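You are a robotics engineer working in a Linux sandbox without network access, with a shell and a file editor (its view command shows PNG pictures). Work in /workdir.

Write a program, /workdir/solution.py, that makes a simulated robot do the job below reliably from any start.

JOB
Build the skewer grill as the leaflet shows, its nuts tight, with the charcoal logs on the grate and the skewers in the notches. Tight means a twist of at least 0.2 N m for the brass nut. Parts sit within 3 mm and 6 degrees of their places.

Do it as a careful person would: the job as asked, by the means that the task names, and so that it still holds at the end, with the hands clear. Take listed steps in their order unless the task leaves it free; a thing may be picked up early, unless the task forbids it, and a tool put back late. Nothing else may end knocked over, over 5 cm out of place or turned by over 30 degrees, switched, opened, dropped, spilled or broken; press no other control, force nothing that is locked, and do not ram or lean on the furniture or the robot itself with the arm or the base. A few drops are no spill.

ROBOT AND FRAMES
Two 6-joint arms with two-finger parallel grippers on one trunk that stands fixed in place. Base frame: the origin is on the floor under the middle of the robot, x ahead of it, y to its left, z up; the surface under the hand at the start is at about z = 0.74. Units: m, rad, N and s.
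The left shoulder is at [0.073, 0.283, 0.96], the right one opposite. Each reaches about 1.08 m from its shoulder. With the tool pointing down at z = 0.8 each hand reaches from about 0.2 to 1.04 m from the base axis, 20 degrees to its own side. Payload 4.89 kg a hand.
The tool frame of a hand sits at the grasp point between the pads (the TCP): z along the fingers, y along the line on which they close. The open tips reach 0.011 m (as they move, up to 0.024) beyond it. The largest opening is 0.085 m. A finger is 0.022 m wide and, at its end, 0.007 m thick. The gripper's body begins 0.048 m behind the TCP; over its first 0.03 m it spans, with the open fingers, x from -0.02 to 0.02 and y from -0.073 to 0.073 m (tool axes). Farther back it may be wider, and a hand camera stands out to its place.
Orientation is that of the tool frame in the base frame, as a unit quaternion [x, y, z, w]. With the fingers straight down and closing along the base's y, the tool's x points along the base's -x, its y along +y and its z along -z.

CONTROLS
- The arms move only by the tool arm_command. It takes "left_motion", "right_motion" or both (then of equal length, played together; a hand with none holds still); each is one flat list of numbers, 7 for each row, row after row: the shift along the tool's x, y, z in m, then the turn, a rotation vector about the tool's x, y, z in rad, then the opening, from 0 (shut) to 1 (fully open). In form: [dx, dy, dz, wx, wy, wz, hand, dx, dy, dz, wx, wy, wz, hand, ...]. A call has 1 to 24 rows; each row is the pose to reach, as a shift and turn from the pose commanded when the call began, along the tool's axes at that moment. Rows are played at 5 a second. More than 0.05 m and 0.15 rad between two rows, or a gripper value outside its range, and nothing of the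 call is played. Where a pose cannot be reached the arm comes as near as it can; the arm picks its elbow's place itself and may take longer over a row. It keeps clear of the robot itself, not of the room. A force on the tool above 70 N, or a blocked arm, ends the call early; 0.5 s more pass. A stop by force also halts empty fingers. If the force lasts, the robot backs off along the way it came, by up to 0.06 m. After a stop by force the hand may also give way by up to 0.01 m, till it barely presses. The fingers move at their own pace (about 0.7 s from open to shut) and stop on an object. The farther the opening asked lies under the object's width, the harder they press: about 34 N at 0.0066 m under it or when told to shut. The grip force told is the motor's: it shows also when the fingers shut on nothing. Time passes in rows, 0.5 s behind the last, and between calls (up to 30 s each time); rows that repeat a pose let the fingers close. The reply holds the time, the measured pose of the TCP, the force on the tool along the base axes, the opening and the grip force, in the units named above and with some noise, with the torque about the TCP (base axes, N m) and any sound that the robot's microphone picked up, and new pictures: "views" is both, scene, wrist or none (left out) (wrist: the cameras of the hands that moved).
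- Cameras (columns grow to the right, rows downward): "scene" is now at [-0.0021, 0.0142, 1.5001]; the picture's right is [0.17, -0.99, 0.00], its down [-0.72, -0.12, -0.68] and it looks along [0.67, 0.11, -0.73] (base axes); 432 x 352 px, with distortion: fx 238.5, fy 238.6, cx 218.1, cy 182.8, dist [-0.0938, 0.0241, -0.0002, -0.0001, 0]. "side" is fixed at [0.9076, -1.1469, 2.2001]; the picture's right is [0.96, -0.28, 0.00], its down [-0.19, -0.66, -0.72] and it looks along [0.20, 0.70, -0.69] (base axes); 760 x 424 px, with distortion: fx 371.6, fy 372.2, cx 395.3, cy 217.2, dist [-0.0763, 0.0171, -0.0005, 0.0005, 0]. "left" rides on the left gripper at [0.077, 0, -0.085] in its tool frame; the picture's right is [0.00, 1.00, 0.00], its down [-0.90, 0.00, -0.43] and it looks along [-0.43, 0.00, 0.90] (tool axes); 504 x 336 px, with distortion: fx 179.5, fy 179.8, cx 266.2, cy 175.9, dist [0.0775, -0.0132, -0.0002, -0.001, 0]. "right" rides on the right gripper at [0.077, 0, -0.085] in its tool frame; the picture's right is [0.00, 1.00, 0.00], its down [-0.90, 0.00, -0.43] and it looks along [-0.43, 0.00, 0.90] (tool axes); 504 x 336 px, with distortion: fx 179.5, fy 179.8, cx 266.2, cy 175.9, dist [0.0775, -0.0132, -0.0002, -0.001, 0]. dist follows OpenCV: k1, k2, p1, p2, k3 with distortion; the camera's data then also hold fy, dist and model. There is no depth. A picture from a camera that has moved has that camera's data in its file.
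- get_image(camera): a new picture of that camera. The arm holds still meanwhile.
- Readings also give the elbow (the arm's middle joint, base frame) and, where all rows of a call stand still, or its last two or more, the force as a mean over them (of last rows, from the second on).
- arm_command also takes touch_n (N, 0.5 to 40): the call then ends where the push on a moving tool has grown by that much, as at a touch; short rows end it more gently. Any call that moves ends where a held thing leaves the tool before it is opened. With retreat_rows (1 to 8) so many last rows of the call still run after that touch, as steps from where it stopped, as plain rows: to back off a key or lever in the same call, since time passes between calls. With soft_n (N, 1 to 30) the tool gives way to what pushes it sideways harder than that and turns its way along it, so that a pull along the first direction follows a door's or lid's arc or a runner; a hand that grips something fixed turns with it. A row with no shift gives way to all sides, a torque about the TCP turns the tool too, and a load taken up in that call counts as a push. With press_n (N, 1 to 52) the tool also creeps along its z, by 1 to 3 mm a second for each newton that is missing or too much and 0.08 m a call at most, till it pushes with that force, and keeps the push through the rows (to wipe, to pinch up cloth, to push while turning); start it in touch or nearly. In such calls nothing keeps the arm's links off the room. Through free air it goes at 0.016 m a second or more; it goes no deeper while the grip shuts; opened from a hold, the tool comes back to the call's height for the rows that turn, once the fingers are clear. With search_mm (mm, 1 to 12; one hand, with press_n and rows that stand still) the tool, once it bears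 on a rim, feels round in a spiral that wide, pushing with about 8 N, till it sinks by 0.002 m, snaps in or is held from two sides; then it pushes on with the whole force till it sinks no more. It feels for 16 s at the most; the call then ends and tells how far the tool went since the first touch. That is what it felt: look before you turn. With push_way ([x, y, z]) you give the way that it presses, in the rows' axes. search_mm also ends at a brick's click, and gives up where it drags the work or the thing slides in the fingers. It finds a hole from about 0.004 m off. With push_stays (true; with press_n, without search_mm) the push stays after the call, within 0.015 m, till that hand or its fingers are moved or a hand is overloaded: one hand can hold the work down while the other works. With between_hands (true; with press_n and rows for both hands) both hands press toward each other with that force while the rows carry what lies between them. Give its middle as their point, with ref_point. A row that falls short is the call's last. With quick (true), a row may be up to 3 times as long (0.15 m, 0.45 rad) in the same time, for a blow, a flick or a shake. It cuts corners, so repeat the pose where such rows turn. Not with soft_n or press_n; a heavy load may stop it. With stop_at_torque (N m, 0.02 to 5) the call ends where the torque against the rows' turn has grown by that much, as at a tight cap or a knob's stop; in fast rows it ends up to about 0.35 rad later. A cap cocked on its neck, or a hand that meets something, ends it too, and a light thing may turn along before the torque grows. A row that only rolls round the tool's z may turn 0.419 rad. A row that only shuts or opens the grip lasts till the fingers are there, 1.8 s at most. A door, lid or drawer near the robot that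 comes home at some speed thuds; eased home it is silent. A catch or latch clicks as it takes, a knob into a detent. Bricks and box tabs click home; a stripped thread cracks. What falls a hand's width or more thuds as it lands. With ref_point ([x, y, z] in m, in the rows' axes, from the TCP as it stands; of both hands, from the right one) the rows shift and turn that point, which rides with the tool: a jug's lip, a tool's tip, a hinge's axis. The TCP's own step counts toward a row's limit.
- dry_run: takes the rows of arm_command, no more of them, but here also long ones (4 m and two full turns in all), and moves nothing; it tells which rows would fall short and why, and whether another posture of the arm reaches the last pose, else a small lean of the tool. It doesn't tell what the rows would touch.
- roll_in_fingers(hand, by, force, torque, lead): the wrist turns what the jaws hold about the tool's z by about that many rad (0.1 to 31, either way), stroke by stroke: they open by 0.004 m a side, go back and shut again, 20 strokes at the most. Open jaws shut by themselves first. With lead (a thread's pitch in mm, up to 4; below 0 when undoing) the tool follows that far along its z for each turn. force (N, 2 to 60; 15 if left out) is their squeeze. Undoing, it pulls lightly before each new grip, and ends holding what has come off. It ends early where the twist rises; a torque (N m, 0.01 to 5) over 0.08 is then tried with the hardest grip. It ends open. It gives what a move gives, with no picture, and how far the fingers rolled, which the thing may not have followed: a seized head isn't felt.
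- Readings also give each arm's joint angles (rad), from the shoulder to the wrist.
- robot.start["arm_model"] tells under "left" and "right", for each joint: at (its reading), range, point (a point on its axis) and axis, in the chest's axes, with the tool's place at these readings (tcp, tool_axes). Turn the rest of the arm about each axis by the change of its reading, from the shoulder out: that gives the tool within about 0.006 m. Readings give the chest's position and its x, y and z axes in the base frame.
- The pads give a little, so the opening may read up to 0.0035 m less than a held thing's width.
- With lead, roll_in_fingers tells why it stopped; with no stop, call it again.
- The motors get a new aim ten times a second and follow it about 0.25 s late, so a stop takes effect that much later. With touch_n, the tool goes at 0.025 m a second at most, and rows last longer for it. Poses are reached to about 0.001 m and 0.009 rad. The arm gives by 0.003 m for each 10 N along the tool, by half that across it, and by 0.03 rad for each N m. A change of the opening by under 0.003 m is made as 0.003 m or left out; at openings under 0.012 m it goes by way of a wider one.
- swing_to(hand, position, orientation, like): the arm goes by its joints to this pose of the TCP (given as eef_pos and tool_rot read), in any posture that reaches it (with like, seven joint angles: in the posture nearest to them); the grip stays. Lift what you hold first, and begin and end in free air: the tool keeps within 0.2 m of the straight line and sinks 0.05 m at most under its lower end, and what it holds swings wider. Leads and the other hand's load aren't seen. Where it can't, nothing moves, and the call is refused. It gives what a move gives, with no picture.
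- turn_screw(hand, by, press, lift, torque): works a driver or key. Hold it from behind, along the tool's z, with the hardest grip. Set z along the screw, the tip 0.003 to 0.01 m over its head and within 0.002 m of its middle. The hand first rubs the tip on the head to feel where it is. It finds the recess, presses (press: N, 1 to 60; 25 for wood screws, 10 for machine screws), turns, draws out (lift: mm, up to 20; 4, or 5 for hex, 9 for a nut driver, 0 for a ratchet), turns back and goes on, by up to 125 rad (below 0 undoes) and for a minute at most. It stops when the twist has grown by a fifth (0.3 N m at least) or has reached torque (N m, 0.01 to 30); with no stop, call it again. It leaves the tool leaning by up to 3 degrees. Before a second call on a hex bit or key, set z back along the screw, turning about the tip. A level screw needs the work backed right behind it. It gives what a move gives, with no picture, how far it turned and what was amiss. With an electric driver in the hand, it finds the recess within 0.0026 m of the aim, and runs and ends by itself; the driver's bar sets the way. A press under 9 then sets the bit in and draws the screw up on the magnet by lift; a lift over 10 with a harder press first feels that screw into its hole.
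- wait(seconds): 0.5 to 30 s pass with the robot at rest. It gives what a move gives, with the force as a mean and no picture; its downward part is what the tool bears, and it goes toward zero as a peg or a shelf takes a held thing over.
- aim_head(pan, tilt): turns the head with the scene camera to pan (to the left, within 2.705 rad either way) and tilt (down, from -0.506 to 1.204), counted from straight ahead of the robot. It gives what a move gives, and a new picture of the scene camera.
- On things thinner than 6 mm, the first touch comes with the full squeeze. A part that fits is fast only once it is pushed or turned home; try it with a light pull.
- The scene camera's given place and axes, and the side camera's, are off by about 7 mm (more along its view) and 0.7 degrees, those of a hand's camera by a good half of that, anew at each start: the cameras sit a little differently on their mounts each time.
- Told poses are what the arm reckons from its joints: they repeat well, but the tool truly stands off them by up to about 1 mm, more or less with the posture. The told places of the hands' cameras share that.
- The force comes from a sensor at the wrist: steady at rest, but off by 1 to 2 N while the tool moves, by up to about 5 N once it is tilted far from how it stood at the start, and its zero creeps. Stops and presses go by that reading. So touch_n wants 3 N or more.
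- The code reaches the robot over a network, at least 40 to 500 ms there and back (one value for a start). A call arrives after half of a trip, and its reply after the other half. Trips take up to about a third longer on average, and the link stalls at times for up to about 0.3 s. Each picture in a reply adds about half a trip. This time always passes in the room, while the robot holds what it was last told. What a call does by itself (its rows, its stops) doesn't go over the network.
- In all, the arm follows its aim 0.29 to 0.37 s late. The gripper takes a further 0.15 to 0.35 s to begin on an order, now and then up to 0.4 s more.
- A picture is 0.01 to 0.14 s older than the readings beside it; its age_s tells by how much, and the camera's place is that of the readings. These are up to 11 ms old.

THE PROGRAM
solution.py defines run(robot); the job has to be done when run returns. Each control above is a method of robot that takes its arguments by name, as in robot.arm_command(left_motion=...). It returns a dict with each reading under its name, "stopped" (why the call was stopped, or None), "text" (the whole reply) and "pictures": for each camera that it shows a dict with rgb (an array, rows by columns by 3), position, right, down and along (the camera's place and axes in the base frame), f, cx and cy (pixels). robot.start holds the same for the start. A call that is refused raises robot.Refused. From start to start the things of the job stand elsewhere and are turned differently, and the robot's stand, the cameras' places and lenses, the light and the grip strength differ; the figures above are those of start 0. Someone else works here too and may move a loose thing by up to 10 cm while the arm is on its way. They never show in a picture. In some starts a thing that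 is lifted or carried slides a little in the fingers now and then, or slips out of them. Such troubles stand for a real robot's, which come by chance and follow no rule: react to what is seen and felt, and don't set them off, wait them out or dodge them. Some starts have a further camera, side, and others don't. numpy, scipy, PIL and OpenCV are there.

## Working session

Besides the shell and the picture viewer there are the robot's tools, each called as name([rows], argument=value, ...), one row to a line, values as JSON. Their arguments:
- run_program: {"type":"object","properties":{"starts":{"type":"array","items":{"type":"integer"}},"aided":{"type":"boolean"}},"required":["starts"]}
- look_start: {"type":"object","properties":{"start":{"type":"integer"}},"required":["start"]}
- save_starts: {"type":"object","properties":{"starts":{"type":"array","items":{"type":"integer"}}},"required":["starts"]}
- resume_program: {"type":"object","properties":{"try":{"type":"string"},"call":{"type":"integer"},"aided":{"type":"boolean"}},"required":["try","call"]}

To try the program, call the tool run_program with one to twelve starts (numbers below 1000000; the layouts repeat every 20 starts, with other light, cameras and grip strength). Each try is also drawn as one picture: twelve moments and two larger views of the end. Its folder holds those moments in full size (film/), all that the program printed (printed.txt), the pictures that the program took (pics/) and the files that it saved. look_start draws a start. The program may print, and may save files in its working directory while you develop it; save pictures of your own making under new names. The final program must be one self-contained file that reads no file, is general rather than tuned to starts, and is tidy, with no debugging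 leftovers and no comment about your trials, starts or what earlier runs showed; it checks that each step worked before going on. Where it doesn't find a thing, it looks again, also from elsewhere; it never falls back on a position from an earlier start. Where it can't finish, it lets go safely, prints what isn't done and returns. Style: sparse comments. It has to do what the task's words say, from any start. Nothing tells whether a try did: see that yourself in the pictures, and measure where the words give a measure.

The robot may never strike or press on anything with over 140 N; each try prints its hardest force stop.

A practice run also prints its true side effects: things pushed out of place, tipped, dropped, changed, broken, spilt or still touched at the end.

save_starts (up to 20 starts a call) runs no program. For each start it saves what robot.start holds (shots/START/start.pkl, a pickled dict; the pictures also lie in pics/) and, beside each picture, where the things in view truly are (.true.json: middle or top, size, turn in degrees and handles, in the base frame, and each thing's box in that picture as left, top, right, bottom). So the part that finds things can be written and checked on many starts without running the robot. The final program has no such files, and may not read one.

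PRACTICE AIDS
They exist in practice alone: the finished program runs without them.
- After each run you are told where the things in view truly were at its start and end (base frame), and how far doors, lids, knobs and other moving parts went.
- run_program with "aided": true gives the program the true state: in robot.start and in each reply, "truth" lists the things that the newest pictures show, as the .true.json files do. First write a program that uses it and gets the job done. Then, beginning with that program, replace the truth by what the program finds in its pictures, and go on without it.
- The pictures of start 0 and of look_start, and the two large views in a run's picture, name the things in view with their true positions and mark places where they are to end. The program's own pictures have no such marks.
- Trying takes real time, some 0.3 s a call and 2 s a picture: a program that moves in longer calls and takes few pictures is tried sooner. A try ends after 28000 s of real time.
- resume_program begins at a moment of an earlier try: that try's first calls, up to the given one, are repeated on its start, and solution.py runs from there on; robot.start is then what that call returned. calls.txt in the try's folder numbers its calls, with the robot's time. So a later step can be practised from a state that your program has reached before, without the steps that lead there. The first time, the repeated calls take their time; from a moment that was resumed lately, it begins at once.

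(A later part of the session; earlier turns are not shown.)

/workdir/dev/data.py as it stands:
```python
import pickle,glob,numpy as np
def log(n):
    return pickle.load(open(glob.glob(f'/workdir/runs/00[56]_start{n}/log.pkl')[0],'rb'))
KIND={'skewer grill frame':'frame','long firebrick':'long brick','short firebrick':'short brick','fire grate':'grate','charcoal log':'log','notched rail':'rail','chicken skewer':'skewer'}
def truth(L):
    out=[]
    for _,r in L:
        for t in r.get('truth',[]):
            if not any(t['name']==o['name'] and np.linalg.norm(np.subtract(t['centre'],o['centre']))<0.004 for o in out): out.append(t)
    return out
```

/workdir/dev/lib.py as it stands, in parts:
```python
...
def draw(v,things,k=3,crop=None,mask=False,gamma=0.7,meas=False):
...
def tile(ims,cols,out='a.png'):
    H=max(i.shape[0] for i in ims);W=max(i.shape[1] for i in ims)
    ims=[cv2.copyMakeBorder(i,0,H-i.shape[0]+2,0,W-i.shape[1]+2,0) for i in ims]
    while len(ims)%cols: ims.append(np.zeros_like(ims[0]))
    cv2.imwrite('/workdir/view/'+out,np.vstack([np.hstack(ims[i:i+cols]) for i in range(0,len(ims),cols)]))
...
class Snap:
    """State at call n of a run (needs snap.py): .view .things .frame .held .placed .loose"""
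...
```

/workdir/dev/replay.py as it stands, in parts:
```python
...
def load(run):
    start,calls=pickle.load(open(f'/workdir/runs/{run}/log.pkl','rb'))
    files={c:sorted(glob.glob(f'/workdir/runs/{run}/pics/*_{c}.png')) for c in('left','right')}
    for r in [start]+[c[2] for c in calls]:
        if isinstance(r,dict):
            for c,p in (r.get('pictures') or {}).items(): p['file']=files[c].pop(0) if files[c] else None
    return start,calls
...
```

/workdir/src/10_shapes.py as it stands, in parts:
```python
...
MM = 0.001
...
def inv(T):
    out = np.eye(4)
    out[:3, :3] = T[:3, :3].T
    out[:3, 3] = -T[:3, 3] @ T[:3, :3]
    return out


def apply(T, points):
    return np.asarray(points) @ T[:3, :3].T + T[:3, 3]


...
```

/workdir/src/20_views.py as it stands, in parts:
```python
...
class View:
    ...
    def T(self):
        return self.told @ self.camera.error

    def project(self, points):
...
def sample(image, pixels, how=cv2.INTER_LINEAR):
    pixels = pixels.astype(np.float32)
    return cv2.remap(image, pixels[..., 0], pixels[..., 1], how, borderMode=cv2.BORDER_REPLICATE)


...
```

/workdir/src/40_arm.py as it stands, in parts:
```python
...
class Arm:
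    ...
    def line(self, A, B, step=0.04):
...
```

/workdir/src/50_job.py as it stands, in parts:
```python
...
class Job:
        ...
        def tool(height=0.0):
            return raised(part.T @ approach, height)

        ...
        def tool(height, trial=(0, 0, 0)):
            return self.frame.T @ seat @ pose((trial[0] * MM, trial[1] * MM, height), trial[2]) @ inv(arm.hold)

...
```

View /workdir/view/a.png

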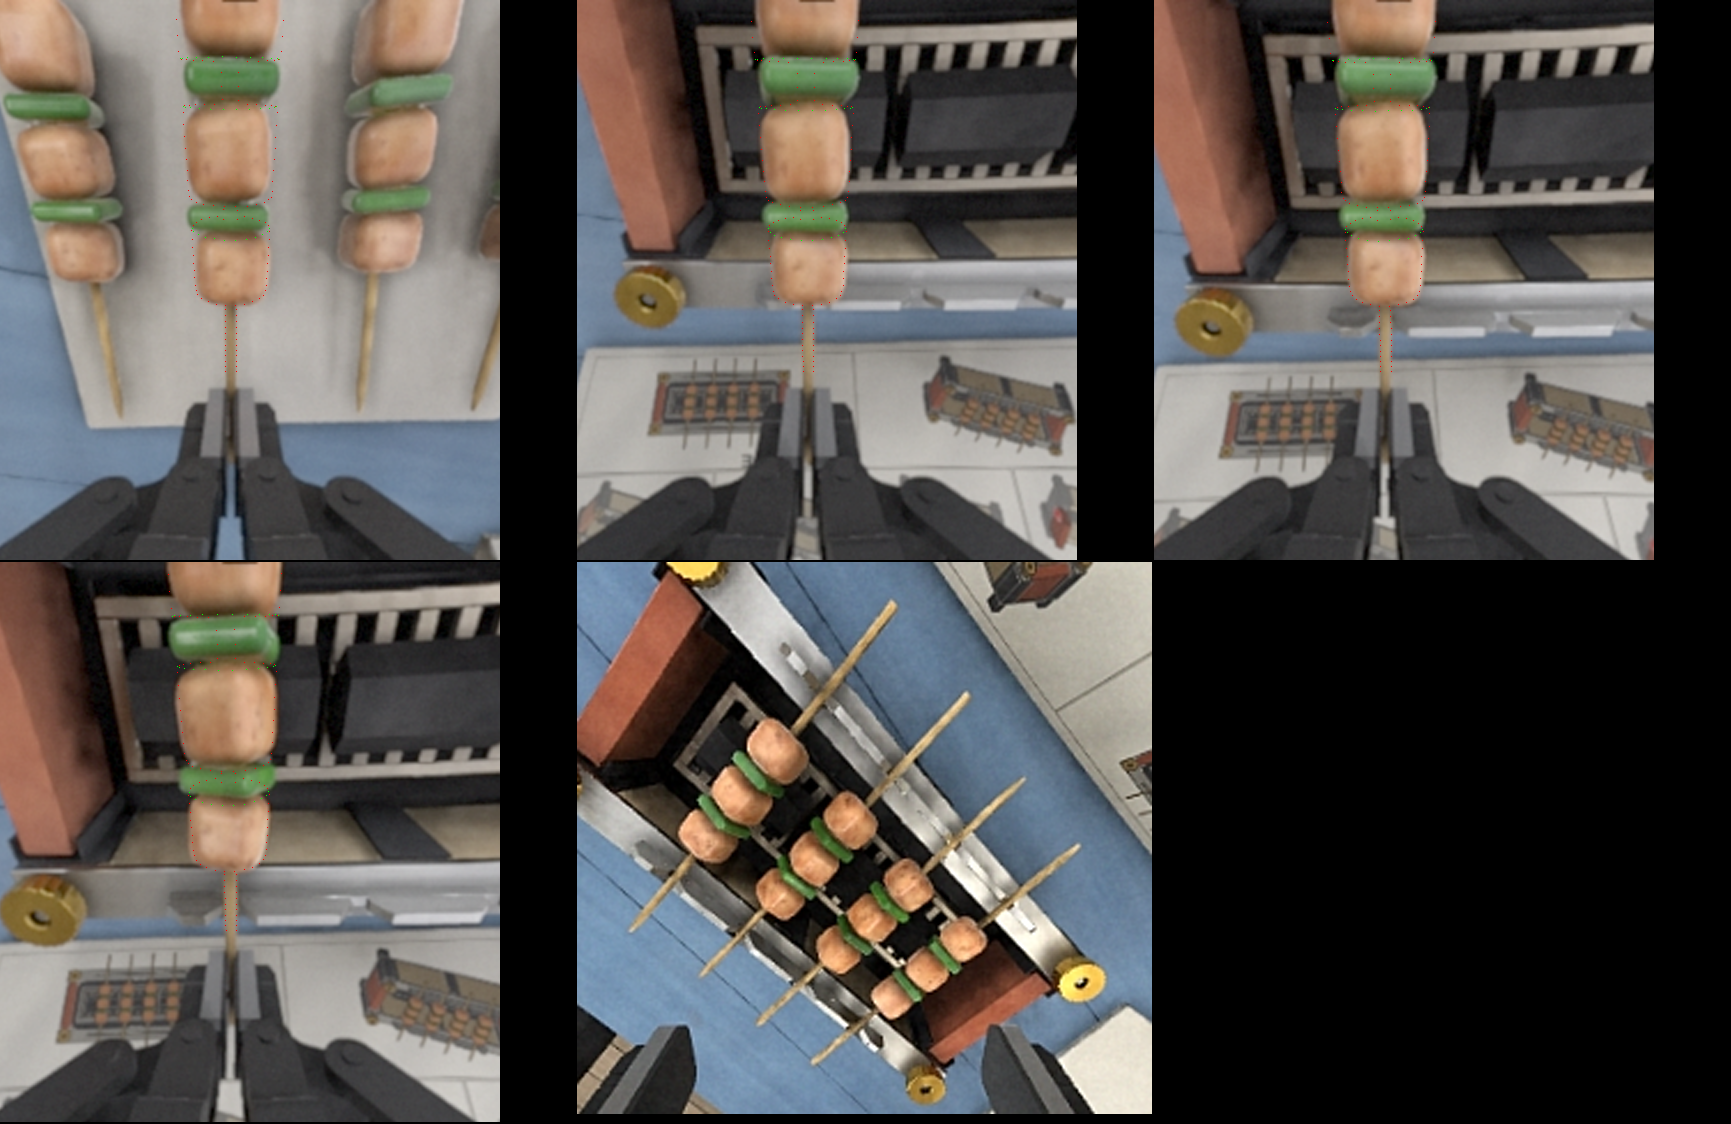

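```bash
cd /workdir/dev && export OMP_NUM_THREADS=1 OPENBLAS_NUM_THREADS=1 && cat > v2.py <<'E'
from lib import *
ims=[]
run='009_start3'
for a,b in ((453,455),(473,475),(485,487),(500,502)):
    A,B=Snap(run,a).view,Snap(run,b).view
    g=lambda v:cv2.cvtColor(v.rgb,cv2.COLOR_RGB2BGR)[:240,225:305]
    ims+= [cv2.resize(np.hstack([g(A),g(B)]),None,fx=2.5,fy=2.5,interpolation=cv2.INTER_CUBIC)]
for n in (450,470):
    v=Snap(run,n).view; ims.append(cv2.resize(v.rgb[:240,185:345,::-1],None,fx=2.5,fy=2.5,interpolation=cv2.INTER_CUBIC))
for n in (593,595):
    v=Snap(run,n).view; ims.append(cv2.resize(v.rgb[:240,170:330,::-1],None,fx=2.5,fy=2.5,interpolation=cv2.INTER_CUBIC))
tile(ims,4)
E
python3 v2.py
```

```text
(no output)
```

View /workdir/view/a.png

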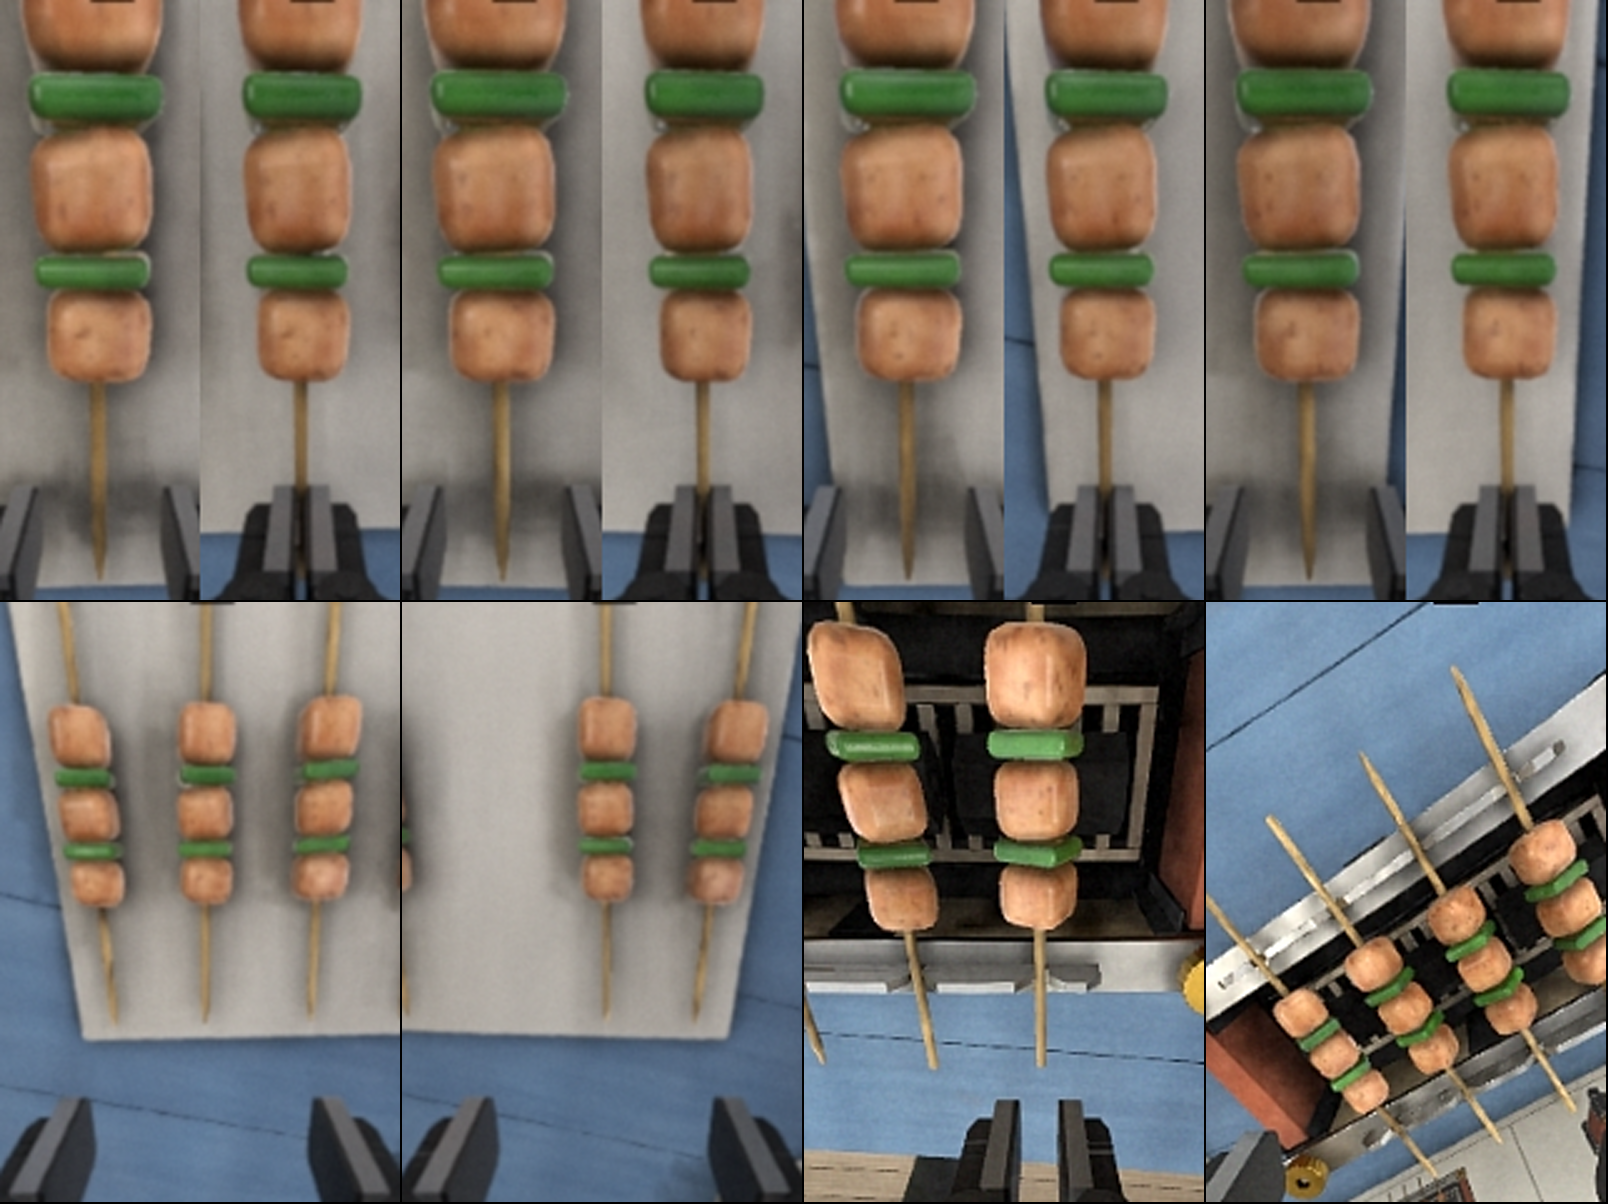

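```bash
cd /workdir/dev && export OMP_NUM_THREADS=1 OPENBLAS_NUM_THREADS=1 && sed -n '/^85 choose/,/^101 choose/p;/^309 choose/,/^322 choose/p' ../runs/009_start3/notes.txt | grep -v "stays\|confirmed" | cut -c1-130 | head -60; cat > v2.py <<'E'
from lib import *
ims=[]
run='009_start3'
for n in (92,94,95,99,315,316,317,320):
    s=Snap(run,n,'after')
    if s.view: ims.append(draw(s.view,[s.held] if s.held else [],k=2.5,crop=(200,60,340,300)))
tile(ims,4)
E
python3 v2.py
```

```text
85 choose log [860.7 347.3] (70.5, 0) 0.203 left lean 0 gcost 0 open 62 roll 0
87   part [-0.2 0.1 0.0 0.0 0.0 -2.5] 1
88   part [-0.4 -0.2 0.0 0.0 0.0 1.9] 0.988
90   part [-0.2 -0.0 0.0 0.0 0.0 0.1] 0.964
91   shut 32.3 [0.1 0.3 0.4] [-0.3 0.1 -0.1 3.9 -2.2 1.3]
92   held [0.2 -0.2 0.4 0.0 0.5 -4.5] 1 F [0.3 0.1 -0.7] open 32.3
93   held [-0.1 -0.0 0.1 0.0 0.3 0.1] 0.841 F [-0.2 0.1 0.9] open 32.3
93   frame [-0.9 0.1 -0.1 0.0 0.0 1.2] 0.859
94   held [2.6 0.2 3.9 -0.0 123.3 -4.6] 0.886 F [0.4 -0.4 1.2] open 32.3
94   frame [-0.1 -0.3 0.3 0.0 0.0 0.3] 0.858
98   off [-0.2 -0.2 4.1 0.2 2.9 -2.6] (0, 0, 0)
99   held [-0.7 -0.1 0.1 0.0 0.4 4.9] 0.867 F [0.3 0.1 2.0] open 31.9
99   in row 3 (left hand): TOUCH [-0.6 -0.2 3.2 0.1 0.4 2.3] [0.3 0.1 2.0]
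101   frame [0.1 0.1 -0.2 -0.0 -0.0 -0.3] 0.928
101   sits log (70.5, 0) [-0.6 -0.1 4.0 -0.1 0.8 3.0] 0.869
101 UNPLACED ('log', (70.5, 0, 47.0, 0))
101 choose log [646.4 48.4] (70.5, 0) 0.111 left lean 0 gcost 0 open 62 roll 0
309 choose short brick [627.0 304.7] (135.2, 0) 0.0734 left lean 0 gcost 0 open 48 roll 0
310   part [-0.9 0.1 -0.0 -0.0 0.0 -1.6] 1
311   part [0.8 -0.4 -0.0 -0.0 0.0 -10.3] 0.974
313   part [0.0 0.2 -0.0 -0.0 0.0 4.8] 1
314   shut 17.9 [0.4 0.0 2.2] [-0.9 -0.2 0.0 5.9 4.1 10.7]
315   held [0.3 0.1 -0.1 -0.0 -0.1 -0.8] 1 F [0.0 -0.2 0.3] open 17.9
316   held [0.5 0.2 -7.1 -0.2 -8.0 0.8] 1 F [0.2 0.4 0.7] open 17.9
316   frame [0.2 -0.2 0.1 -0.0 -0.0 0.8] 0.847
317   held [0.0 0.1 -0.0 -0.0 -0.2 0.7] 1 F [0.1 0.0 0.6] open 17.9
317   frame [0.1 0.1 -0.0 -0.0 -0.0 0.4] 0.777
319   off [-0.0 0.2 63.2 -1.2 7.6 1.7] (0, 0, 0)
320   held [0.6 0.1 -0.1 0.0 0.6 -0.6] 0.702 F [-0.7 0.1 2.6] open 17.9
320   in row 16 (left hand): TOUCH [1.7 0.1 -1.2 -3.7 -1.7 1.1] [-0.7 0.1 2.6]
322   frame [0.0 -0.1 0.4 0.0 0.0 -0.3] 0.776
322   sits short brick (135.2, 0) [1.3 -0.4 -2.2 -3.6 -1.4 5.8] 1
322 choose short brick [604.6 463.2] (-135.2, 0) 0.273 left lean 0 gcost 0 open 48 roll 0
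```

View /workdir/view/a.png

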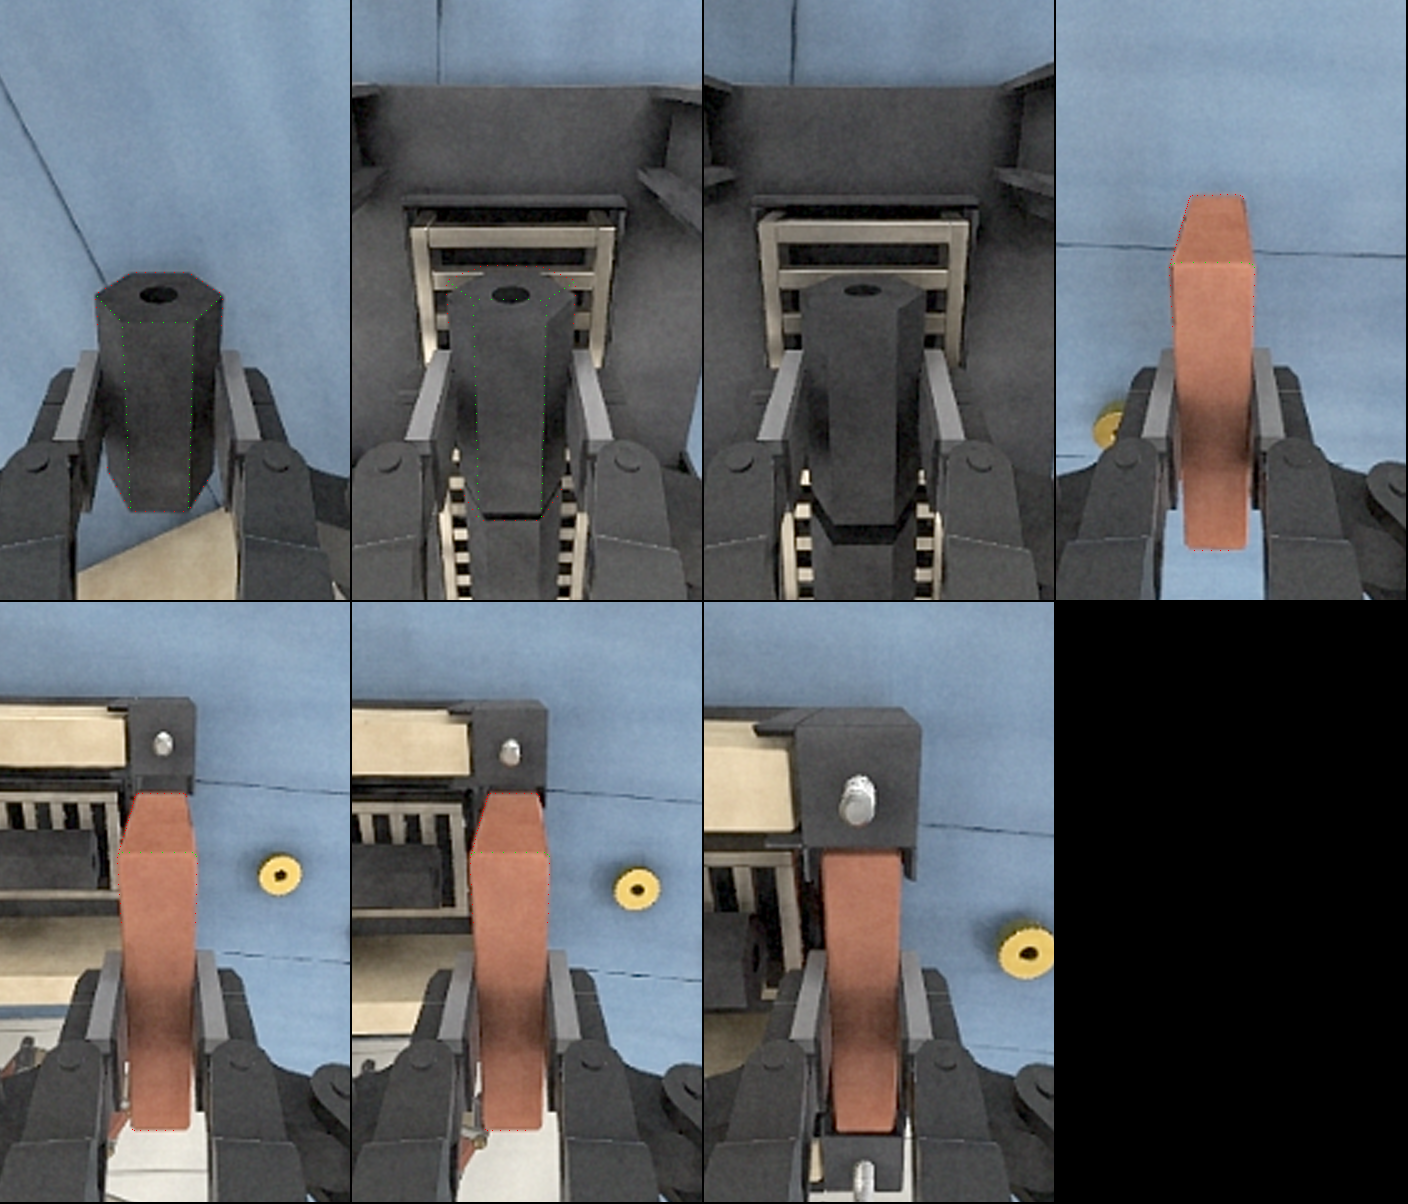

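```bash
cd /workdir/dev && export OMP_NUM_THREADS=1 OPENBLAS_NUM_THREADS=1 && sed -n '/^387 choose/,/^409 choose/p;/^425 choose/,/^449 choose/p' ../runs/009_start3/notes.txt | grep -v "stays\|confirmed\| part " | cut -c1-130 | head -60; cat > v2.py <<'E'
from lib import *
ims=[]
run='009_start3'
calls=RP.load(run)[1]
for n in (383,384,385,405,406,407):
    r=calls[n-1][2]; print(n,r['t'],[l for l in r['text'].split('\n') if not l.startswith(('t:','left_','right_','chest','head','left j','right j'))], r['left_eef_pos'], r['left_ft_torque'])
for n in (393,395,398,404,408,386,436,441):
    s=Snap(run,n,'after')
    if s.view: ims.append(draw(s.view,[s.held] if s.held else [s.frame,*s.placed.values()],k=4,crop=(220,130,320,260)))
    else: print('no view',n)
tile(ims,4)
E
python3 v2.py
```

```text
387 choose nut [429.2 -281.9] (135.2, 58.0) 0.0295 left lean 0 gcost 0 open 55 roll 0
392   shut 24.3 [-0.4 -0.7 2.2] [0.7 -0.1 -0.1 -0.8 -1.8 2.4]
393   held [0.4 -0.1 0.0 -0.0 0.1 0.0] 1 F [-0.5 -0.5 1.2] open 24.3
394   held [1.3 0.2 -0.1 -0.0 -0.0 0.0] 0.818 F [0.1 -0.1 2.7] open 24.3
394   frame [-0.5 0.2 -0.1 0.0 0.0 -0.1] 0.907
395   held [0.0 0.2 -0.1 -0.0 -0.0 0.0] 0.909 F [-0.3 0.2 2.3] open 24.3
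395   frame [-0.3 0.2 -0.0 -0.0 -0.0 -1.1] 0.9
397   off [-0.0 -0.1 14.7 -1.6 2.2 -0.0] (0, 0, 0)
398   held [-0.3 0.1 -0.0 0.0 -0.1 -0.0] 0.833 F [-0.6 1.6 1.6] open 24.3
398   in row 4 (left hand): TOUCH [0.1 -0.2 10.6 -0.3 -0.3 0.0] [-0.6 1.6 1.6]
399   held [0.1 0.3 -0.1 -0.0 0.0 0.0] 0.917 F [0.7 -0.1 1.3] open 24.3
399   frame [0.1 -0.2 -0.0 -0.0 -0.0 1.0] 0.924
403   off [-0.1 -0.4 14.6 6.0 -0.3 0.0] (0, 0, 0)
404   held [-0.6 0.1 -0.1 0.0 -0.1 0.0] 1 F [1.0 4.2 3.4] open 23.9
404   in row 4 (left hand): TOUCH [0.2 -0.1 8.0 0.4 -4.8 0.0] [1.0 4.2 3.4]
405   screw None [0.3 -0.8 6.0 -9.5 -3.4 -0.0] [0.3 -0.3 2.5] 37.2
406   screw None [-0.1 -1.1 3.4 -9.8 18.4 0.0] [0.7 -0.5 2.1] 37.2
407   screw the twist at the wrist rose to the torque asked for [1.0 1.3 3.1 18.4 -11.8 -0.0] [-0.2 -0.1 2.0] 36.5
409   frame [0.0 0.3 0.2 0.0 0.0 1.1] 0.814
409 choose nut [661.8 187.0] (135.2, -58.0) 0.121 left lean 0 gcost 0 open 55 roll 0
425 choose nut [531.3 -63.4] (-135.2, -58.0) 2.27 right lean 0 gcost 0 open 55 roll 0
431   shut 24.7 [-2.2 1.4 0.8] [0.5 -0.2 0.1 4.2 -1.6 -3.5]
432   held [0.4 -0.1 0.0 -0.0 -0.1 -0.0] 1 F [-1.7 0.9 0.7] open 24.7
433   held [0.0 -0.0 -0.0 0.0 0.0 0.0] 1 F [-2.1 1.6 1.0] open 24.7
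433   frame [-0.5 -0.1 -0.1 0.0 -0.0 17.7] 0.528
434   held [-0.3 -0.1 -0.0 0.0 -0.0 0.0] 0.917 F [-1.8 1.9 1.5] open 24.7
434   frame [-0.1 -0.4 -0.0 0.0 0.0 4.4] 0.561
435   off [0.4 -0.1 15.6 -2.2 3.4 0.0] (0, 0, 0)
436   held [-0.1 0.2 -0.1 -0.0 0.0 -0.0] 0.917 F [-2.2 1.2 1.0] open 24.7
436   in row 3 (right hand): TOUCH [0.0 0.1 11.7 0.5 2.5 0.0] [-2.2 1.2 1.0]
437   held [0.0 -0.0 -0.0 -0.0 -0.0 0.0] 0.833 F [-1.7 1.2 0.2] open 24.7
437   frame [0.1 0.7 -0.0 0.0 -0.0 -1.2] 0.554
440   off [-0.5 0.2 15.3 0.5 2.5 -0.0] (0, 0, 0)
441   held [0.5 0.0 -0.0 0.0 0.0 -0.0] 1 F [-1.4 0.9 -0.5] open 24.3
441   in row 4 (right hand): TOUCH [-0.2 0.4 5.4 0.5 2.5 -0.0] [-1.4 0.9 -0.5]
442   screw None [0.9 -2.5 2.7 -4.5 -0.5 -0.0] [-1.9 1.1 1.3] 37.2
443   screw None [1.3 -2.3 0.1 11.5 11.0 0.0] [-2.3 1.2 0.3] 36.1
444   screw the twist at the wrist rose to the torque asked for [-0.9 -1.6 -2.2 15.9 0.1 0.0] [-2.1 1.2 1.0] 36.5
446   frame [1.8 0.6 0.0 -0.0 -0.0 -1.2] 0.535
449   sits log (0, 0) [-1.0 -0.9 0.5 1.0 2.6 7.8] 0.803
449   sits log (-70.5, 0) [0.4 -0.5 0.5 2.0 -1.2 4.0] 0.843
449   sits log (70.5, 0) [-0.6 -2.1 0.7 -0.1 -0.8 -6.6] 0.903
449 choose skewer [672.4 -432.3] (-69, 0) 0.716 right lean 0 gcost 0 open 34 roll 0
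383 1010.0 ['fingers rolled: 18.5', 'strokes: 7'] [0.608, -0.1611, 0.8634] [-0.03, -0.03, -0.01]
384 1073.1 ['fingers rolled: 15.708', 'strokes: 6'] [0.6084, -0.161, 0.8603] [0.03, 0.06, -0.01]
385 1109.3 ['fingers rolled: 3.962', 'strokes: 4', 'stopped: the twist at the wrist rose to the torque asked for'] [0.6077, -0.1612, 0.8591] [0.0, -0.06, -0.02]
405 1210.0 ['fingers rolled: 18.326', 'strokes: 7'] [0.5816, 0.1077, 0.8675] [0.06, 0.03, -0.02]
406 1273.2 ['fingers rolled: 15.533', 'strokes: 6'] [0.5814, 0.1073, 0.8649] [0.09, 0.07, -0.03]
407 1309.3 ['fingers rolled: 3.962', 'strokes: 4', 'stopped: the twist at the wrist rose to the torque asked for'] [0.582, 0.1075, 0.8646] [0.03, -0.03, -0.03]
no view 408
no view 386
```

View /workdir/view/a.png

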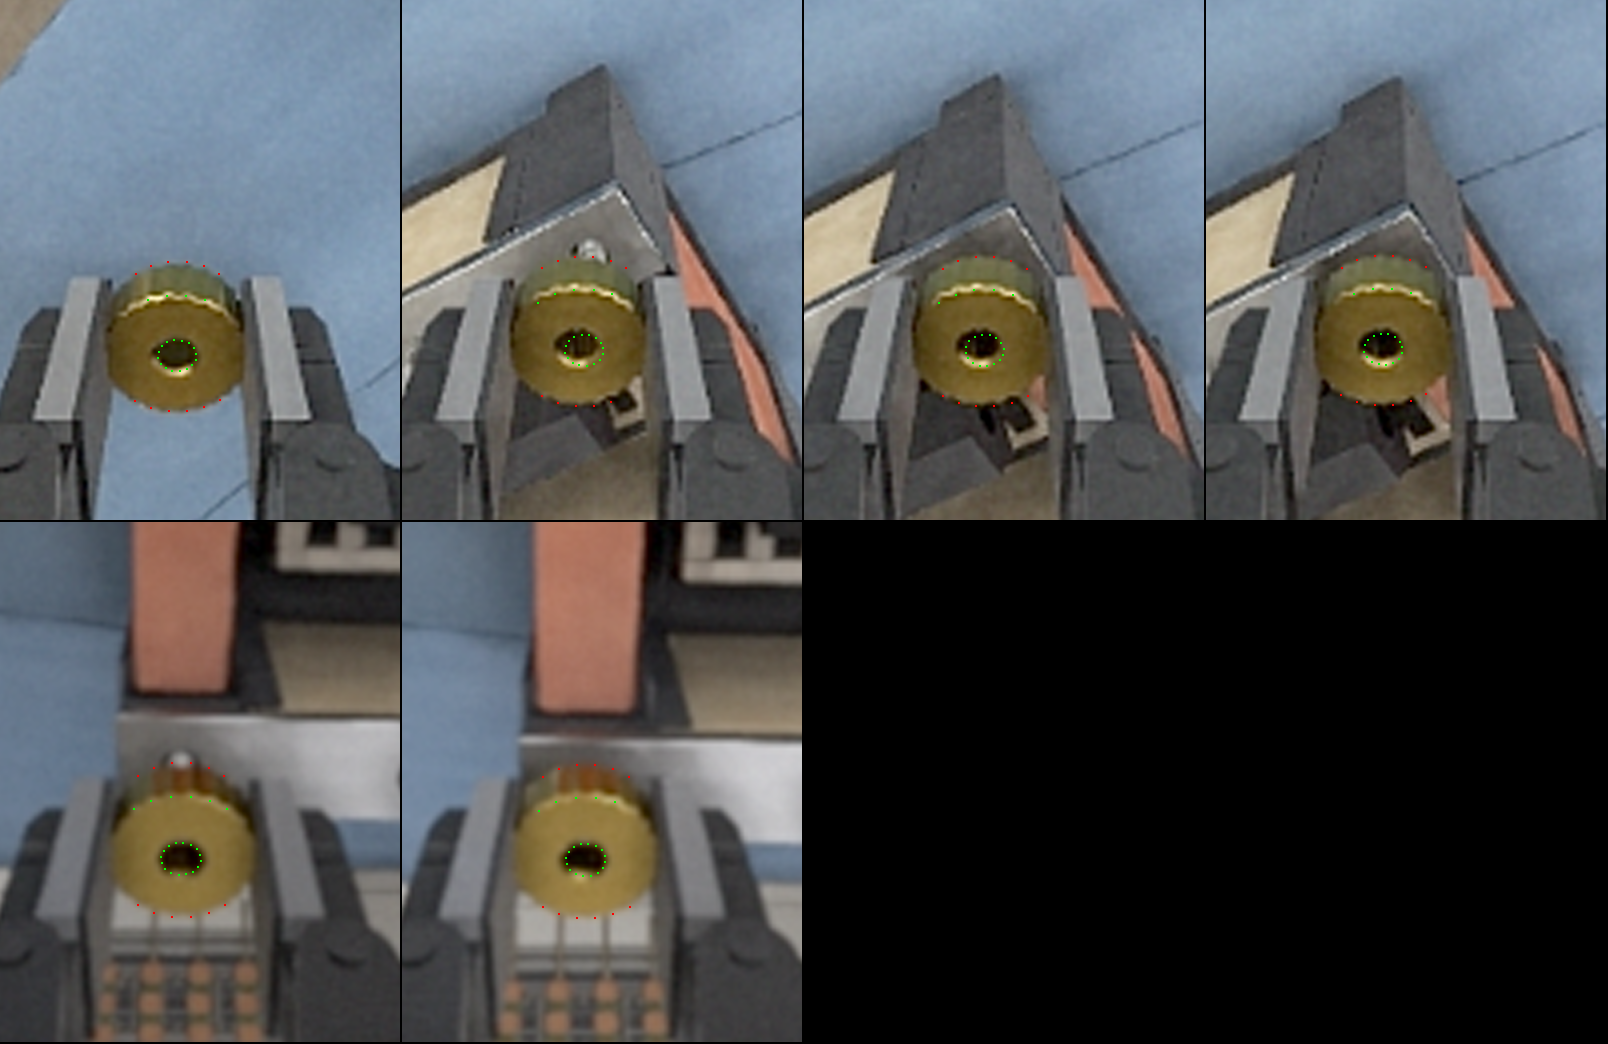

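```bash
cd /workdir/dev && cp -r ../src src_v2 && export OMP_NUM_THREADS=1 OPENBLAS_NUM_THREADS=1 && cat > v2.py <<'E'
from lib import *
ims=[]
run='009_start3'
print([k for k in RP.load(run)[1][382][2]])
# orthographic warps of the plane through the stick's axis
for n in (450,451,453,470,471,473):
    s=Snap(run,n,'after'); v=s.view
    sk=min((t for t in s.loose if t.kind=='skewer'),key=lambda t:np.linalg.norm(apply(t.T,(0.08,0,0))[:2]-v.tool[:2,3]))
    u,w=np.meshgrid(np.arange(-110,110,0.15),np.arange(-18,18,0.15))
    P=apply(sk.T,np.stack([u,w,0*u+11],-1)*MM)
    im=sample(np.ascontiguousarray(v.rgb[:,:,::-1]),v.project(P),cv2.INTER_CUBIC)
    for x in range(-100,101,10): cv2.line(im,(int((x+110)/0.15),0),(int((x+110)/0.15),25 if x%50 else 45),(0,0,255),1)
    for y in (-10,10): im[int((y+18)/0.15),::6]=(255,0,0)
    c=apply(inv(sk.T),v.T[:3,3])*1000; cv2.putText(im,'%d cam %d %d %d'%(n,*c),(5,230),0,0.6,(0,0,0),2)
    ims.append(im)
tile(ims,1)
E
python3 v2.py
```

```text
['stopped', 'text', 't', 'left_eef_pos', 'left_tool_rot', 'left_force', 'left_mean force', 'left_ft_torque', 'left_opening', 'left_grip_force', 'left_joint angles', 'left_elbow', 'right_eef_pos', 'right_tool_rot', 'right_force', 'right_mean force', 'right_ft_torque', 'right_opening', 'right_grip_force', 'right_joint angles', 'right_elbow', 'chest position', 'chest axes', 'fingers rolled', 'strokes', 'pictures']
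```

View /workdir/view/a.png

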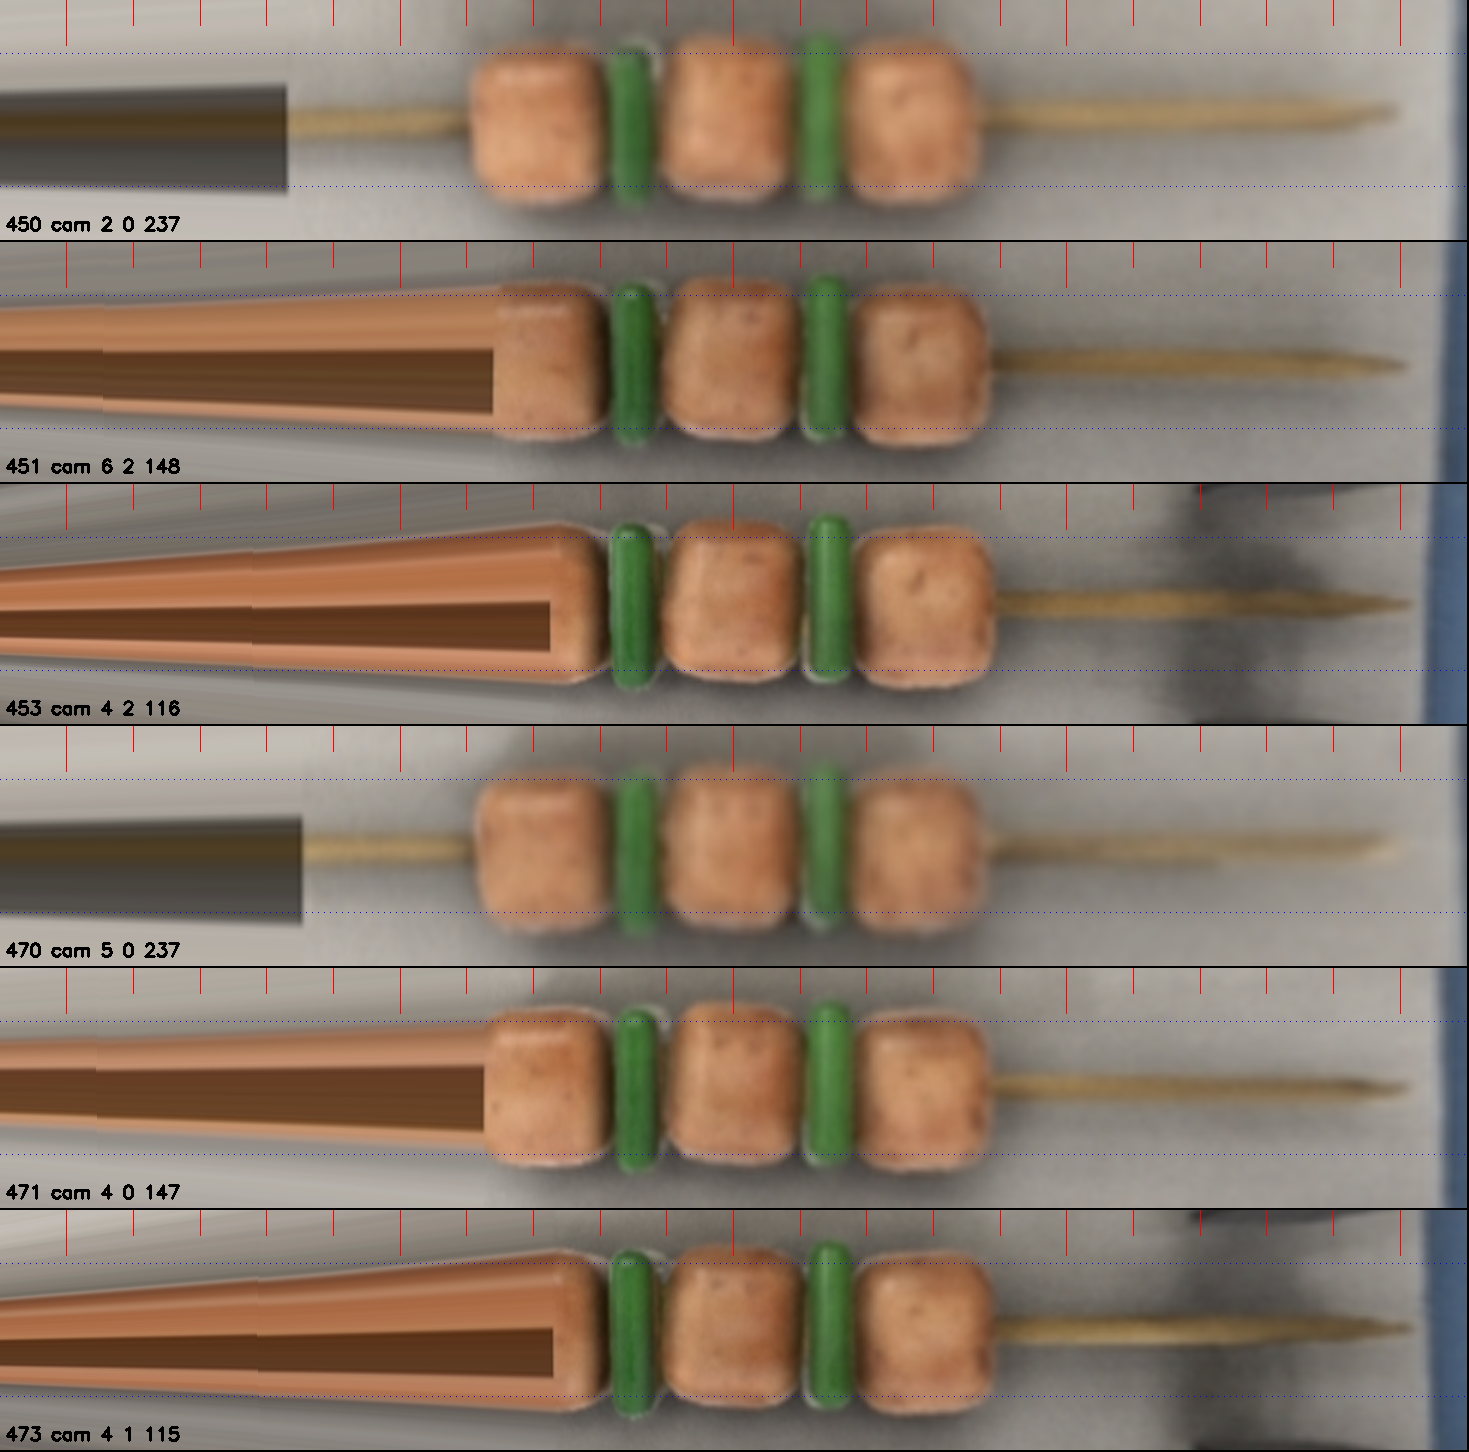

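```bash
cd /workdir/dev && export OMP_NUM_THREADS=1 OPENBLAS_NUM_THREADS=1 && sed -n '/^218 shift/,/^247 choose/p' ../runs/009_start3/notes.txt | grep -v "stays\|sits" | cut -c1-250 | head -40; grep "confirmed" ../runs/009_start0/notes.txt | sed -n '13,22p' | cut -c1-250; cat > v2.py <<'E'
from lib import *
ims=[]
for run,n in (('009_start0',248),('009_start0',250),('009_start3',233),('009_start3',234),('009_start3',226),('009_start0',42)):
    s=Snap(run,n,'before')
    if s.view: ims.append(draw(s.view,s.things,k=1.5,crop=(60,0,460,300)))
    else: print('no view',n)
tile(ims,3)
E
python3 v2.py
```

```text
218 shift long brick on its side [502.5 310.4 740.0] to [514.5 -227.8 798.0] 0.688 left lean 45
219   part [-0.3 -0.1 -0.0 -0.0 -0.0 3.6] 1
220   part [-0.7 -0.3 -0.0 -0.0 -0.0 -3.0] 0.968
222   part [0.6 -0.1 -0.0 -0.0 0.0 3.4] 0.927
223   shut 60 [0.8 1.3 3.4] [-0.5 -0.6 -0.7 -5.5 0.1 8.4]
224   held [0.5 0.1 -0.4 -0.0 0.5 3.1] 0.978 F [0.6 0.1 0.3] open 60
227   laid [0.1 -0.4 -0.7 -0.1 5.1 -0.3]
232     confirmed [('long brick', 'ight', 383, -35, 770, 0.5), ('long brick', ' end', 510, -220, 798, 0.98)]
232 shift long brick on end [510.5 -220.1 740.0] to [540.0 142.0 770.0] 0.609 left lean 45
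234   part [0.1 -7.7 -0.0 -0.0 -0.0 12.2] 0.127
234 TROUBLE the long brick is not where it was [488.7 -232.3 916.1]
237 shift long brick on end [510.6 -220.4 740.0] to [540.0 142.0 770.0] 0.609 left lean 45
238   part [1.1 0.3 -0.0 -0.0 0.0 -9.1] 1
239   part [0.6 0.1 -0.0 -0.0 -0.0 -8.8] 0.991
241   part [-0.5 0.3 0.0 0.0 0.0 9.2] 0.965
242   shut 17.9 [0.6 -0.1 2.5] [0.1 -0.1 0.3 7.9 1.5 3.2]
243   held [-0.6 0.2 0.2 0.0 0.2 -1.8] 0.963 F [0.7 0.2 0.9] open 17.9
244 TEXT heard: thud / row 11 (left hand): the held thing left the tool; the commanded pose is now the measured one
244 TROUBLE the long brick has slipped out of the fingers [503.2 -110.6 984.6]
247 UNPLACED ('long brick', (63.4, -58.0, 29.0, 0))
247     confirmed [('long brick', 'ight', 424, -226, 770, 0.98), ('long brick', 'ight', 387, 68, 770, 0.28), ('long brick', 'side', 431, -236, 749, 0.3), ('long brick', ' end', 572, 45, 798, 0.26)]
247 choose long brick [708.8 50.4] (63.4, -58.0) 0.184 left lean 0 gcost 0 open 48 roll 0
157     confirmed []
160     confirmed [('long brick', 'side', 743, -22, 749, 0.35)]
171     confirmed [('long brick', 'ight', 540, -564, 770, 0.25)]
215     confirmed [('long brick', 'ight', 570, -160, 770, 0.78), ('long brick', 'ight', 475, -320, 770, 0.3), ('long brick', ' end', 726, 16, 798, 0.27)]
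218     confirmed []
221     confirmed [('long brick', 'side', 743, -15, 749, 0.37)]
232     confirmed [('long brick', 'ight', 546, -570, 770, 0.46)]
254     confirmed [('long brick', 'ight', 474, -493, 770, 0.25), ('long brick', ' end', 479, -501, 798, 0.25)]
258     confirmed []
269     confirmed [('long brick', 'ight', 787, -571, 770, 0.25), ('long brick', 'ight', 541, -570, 770, 0.49)]
no view 233
no view 226
```

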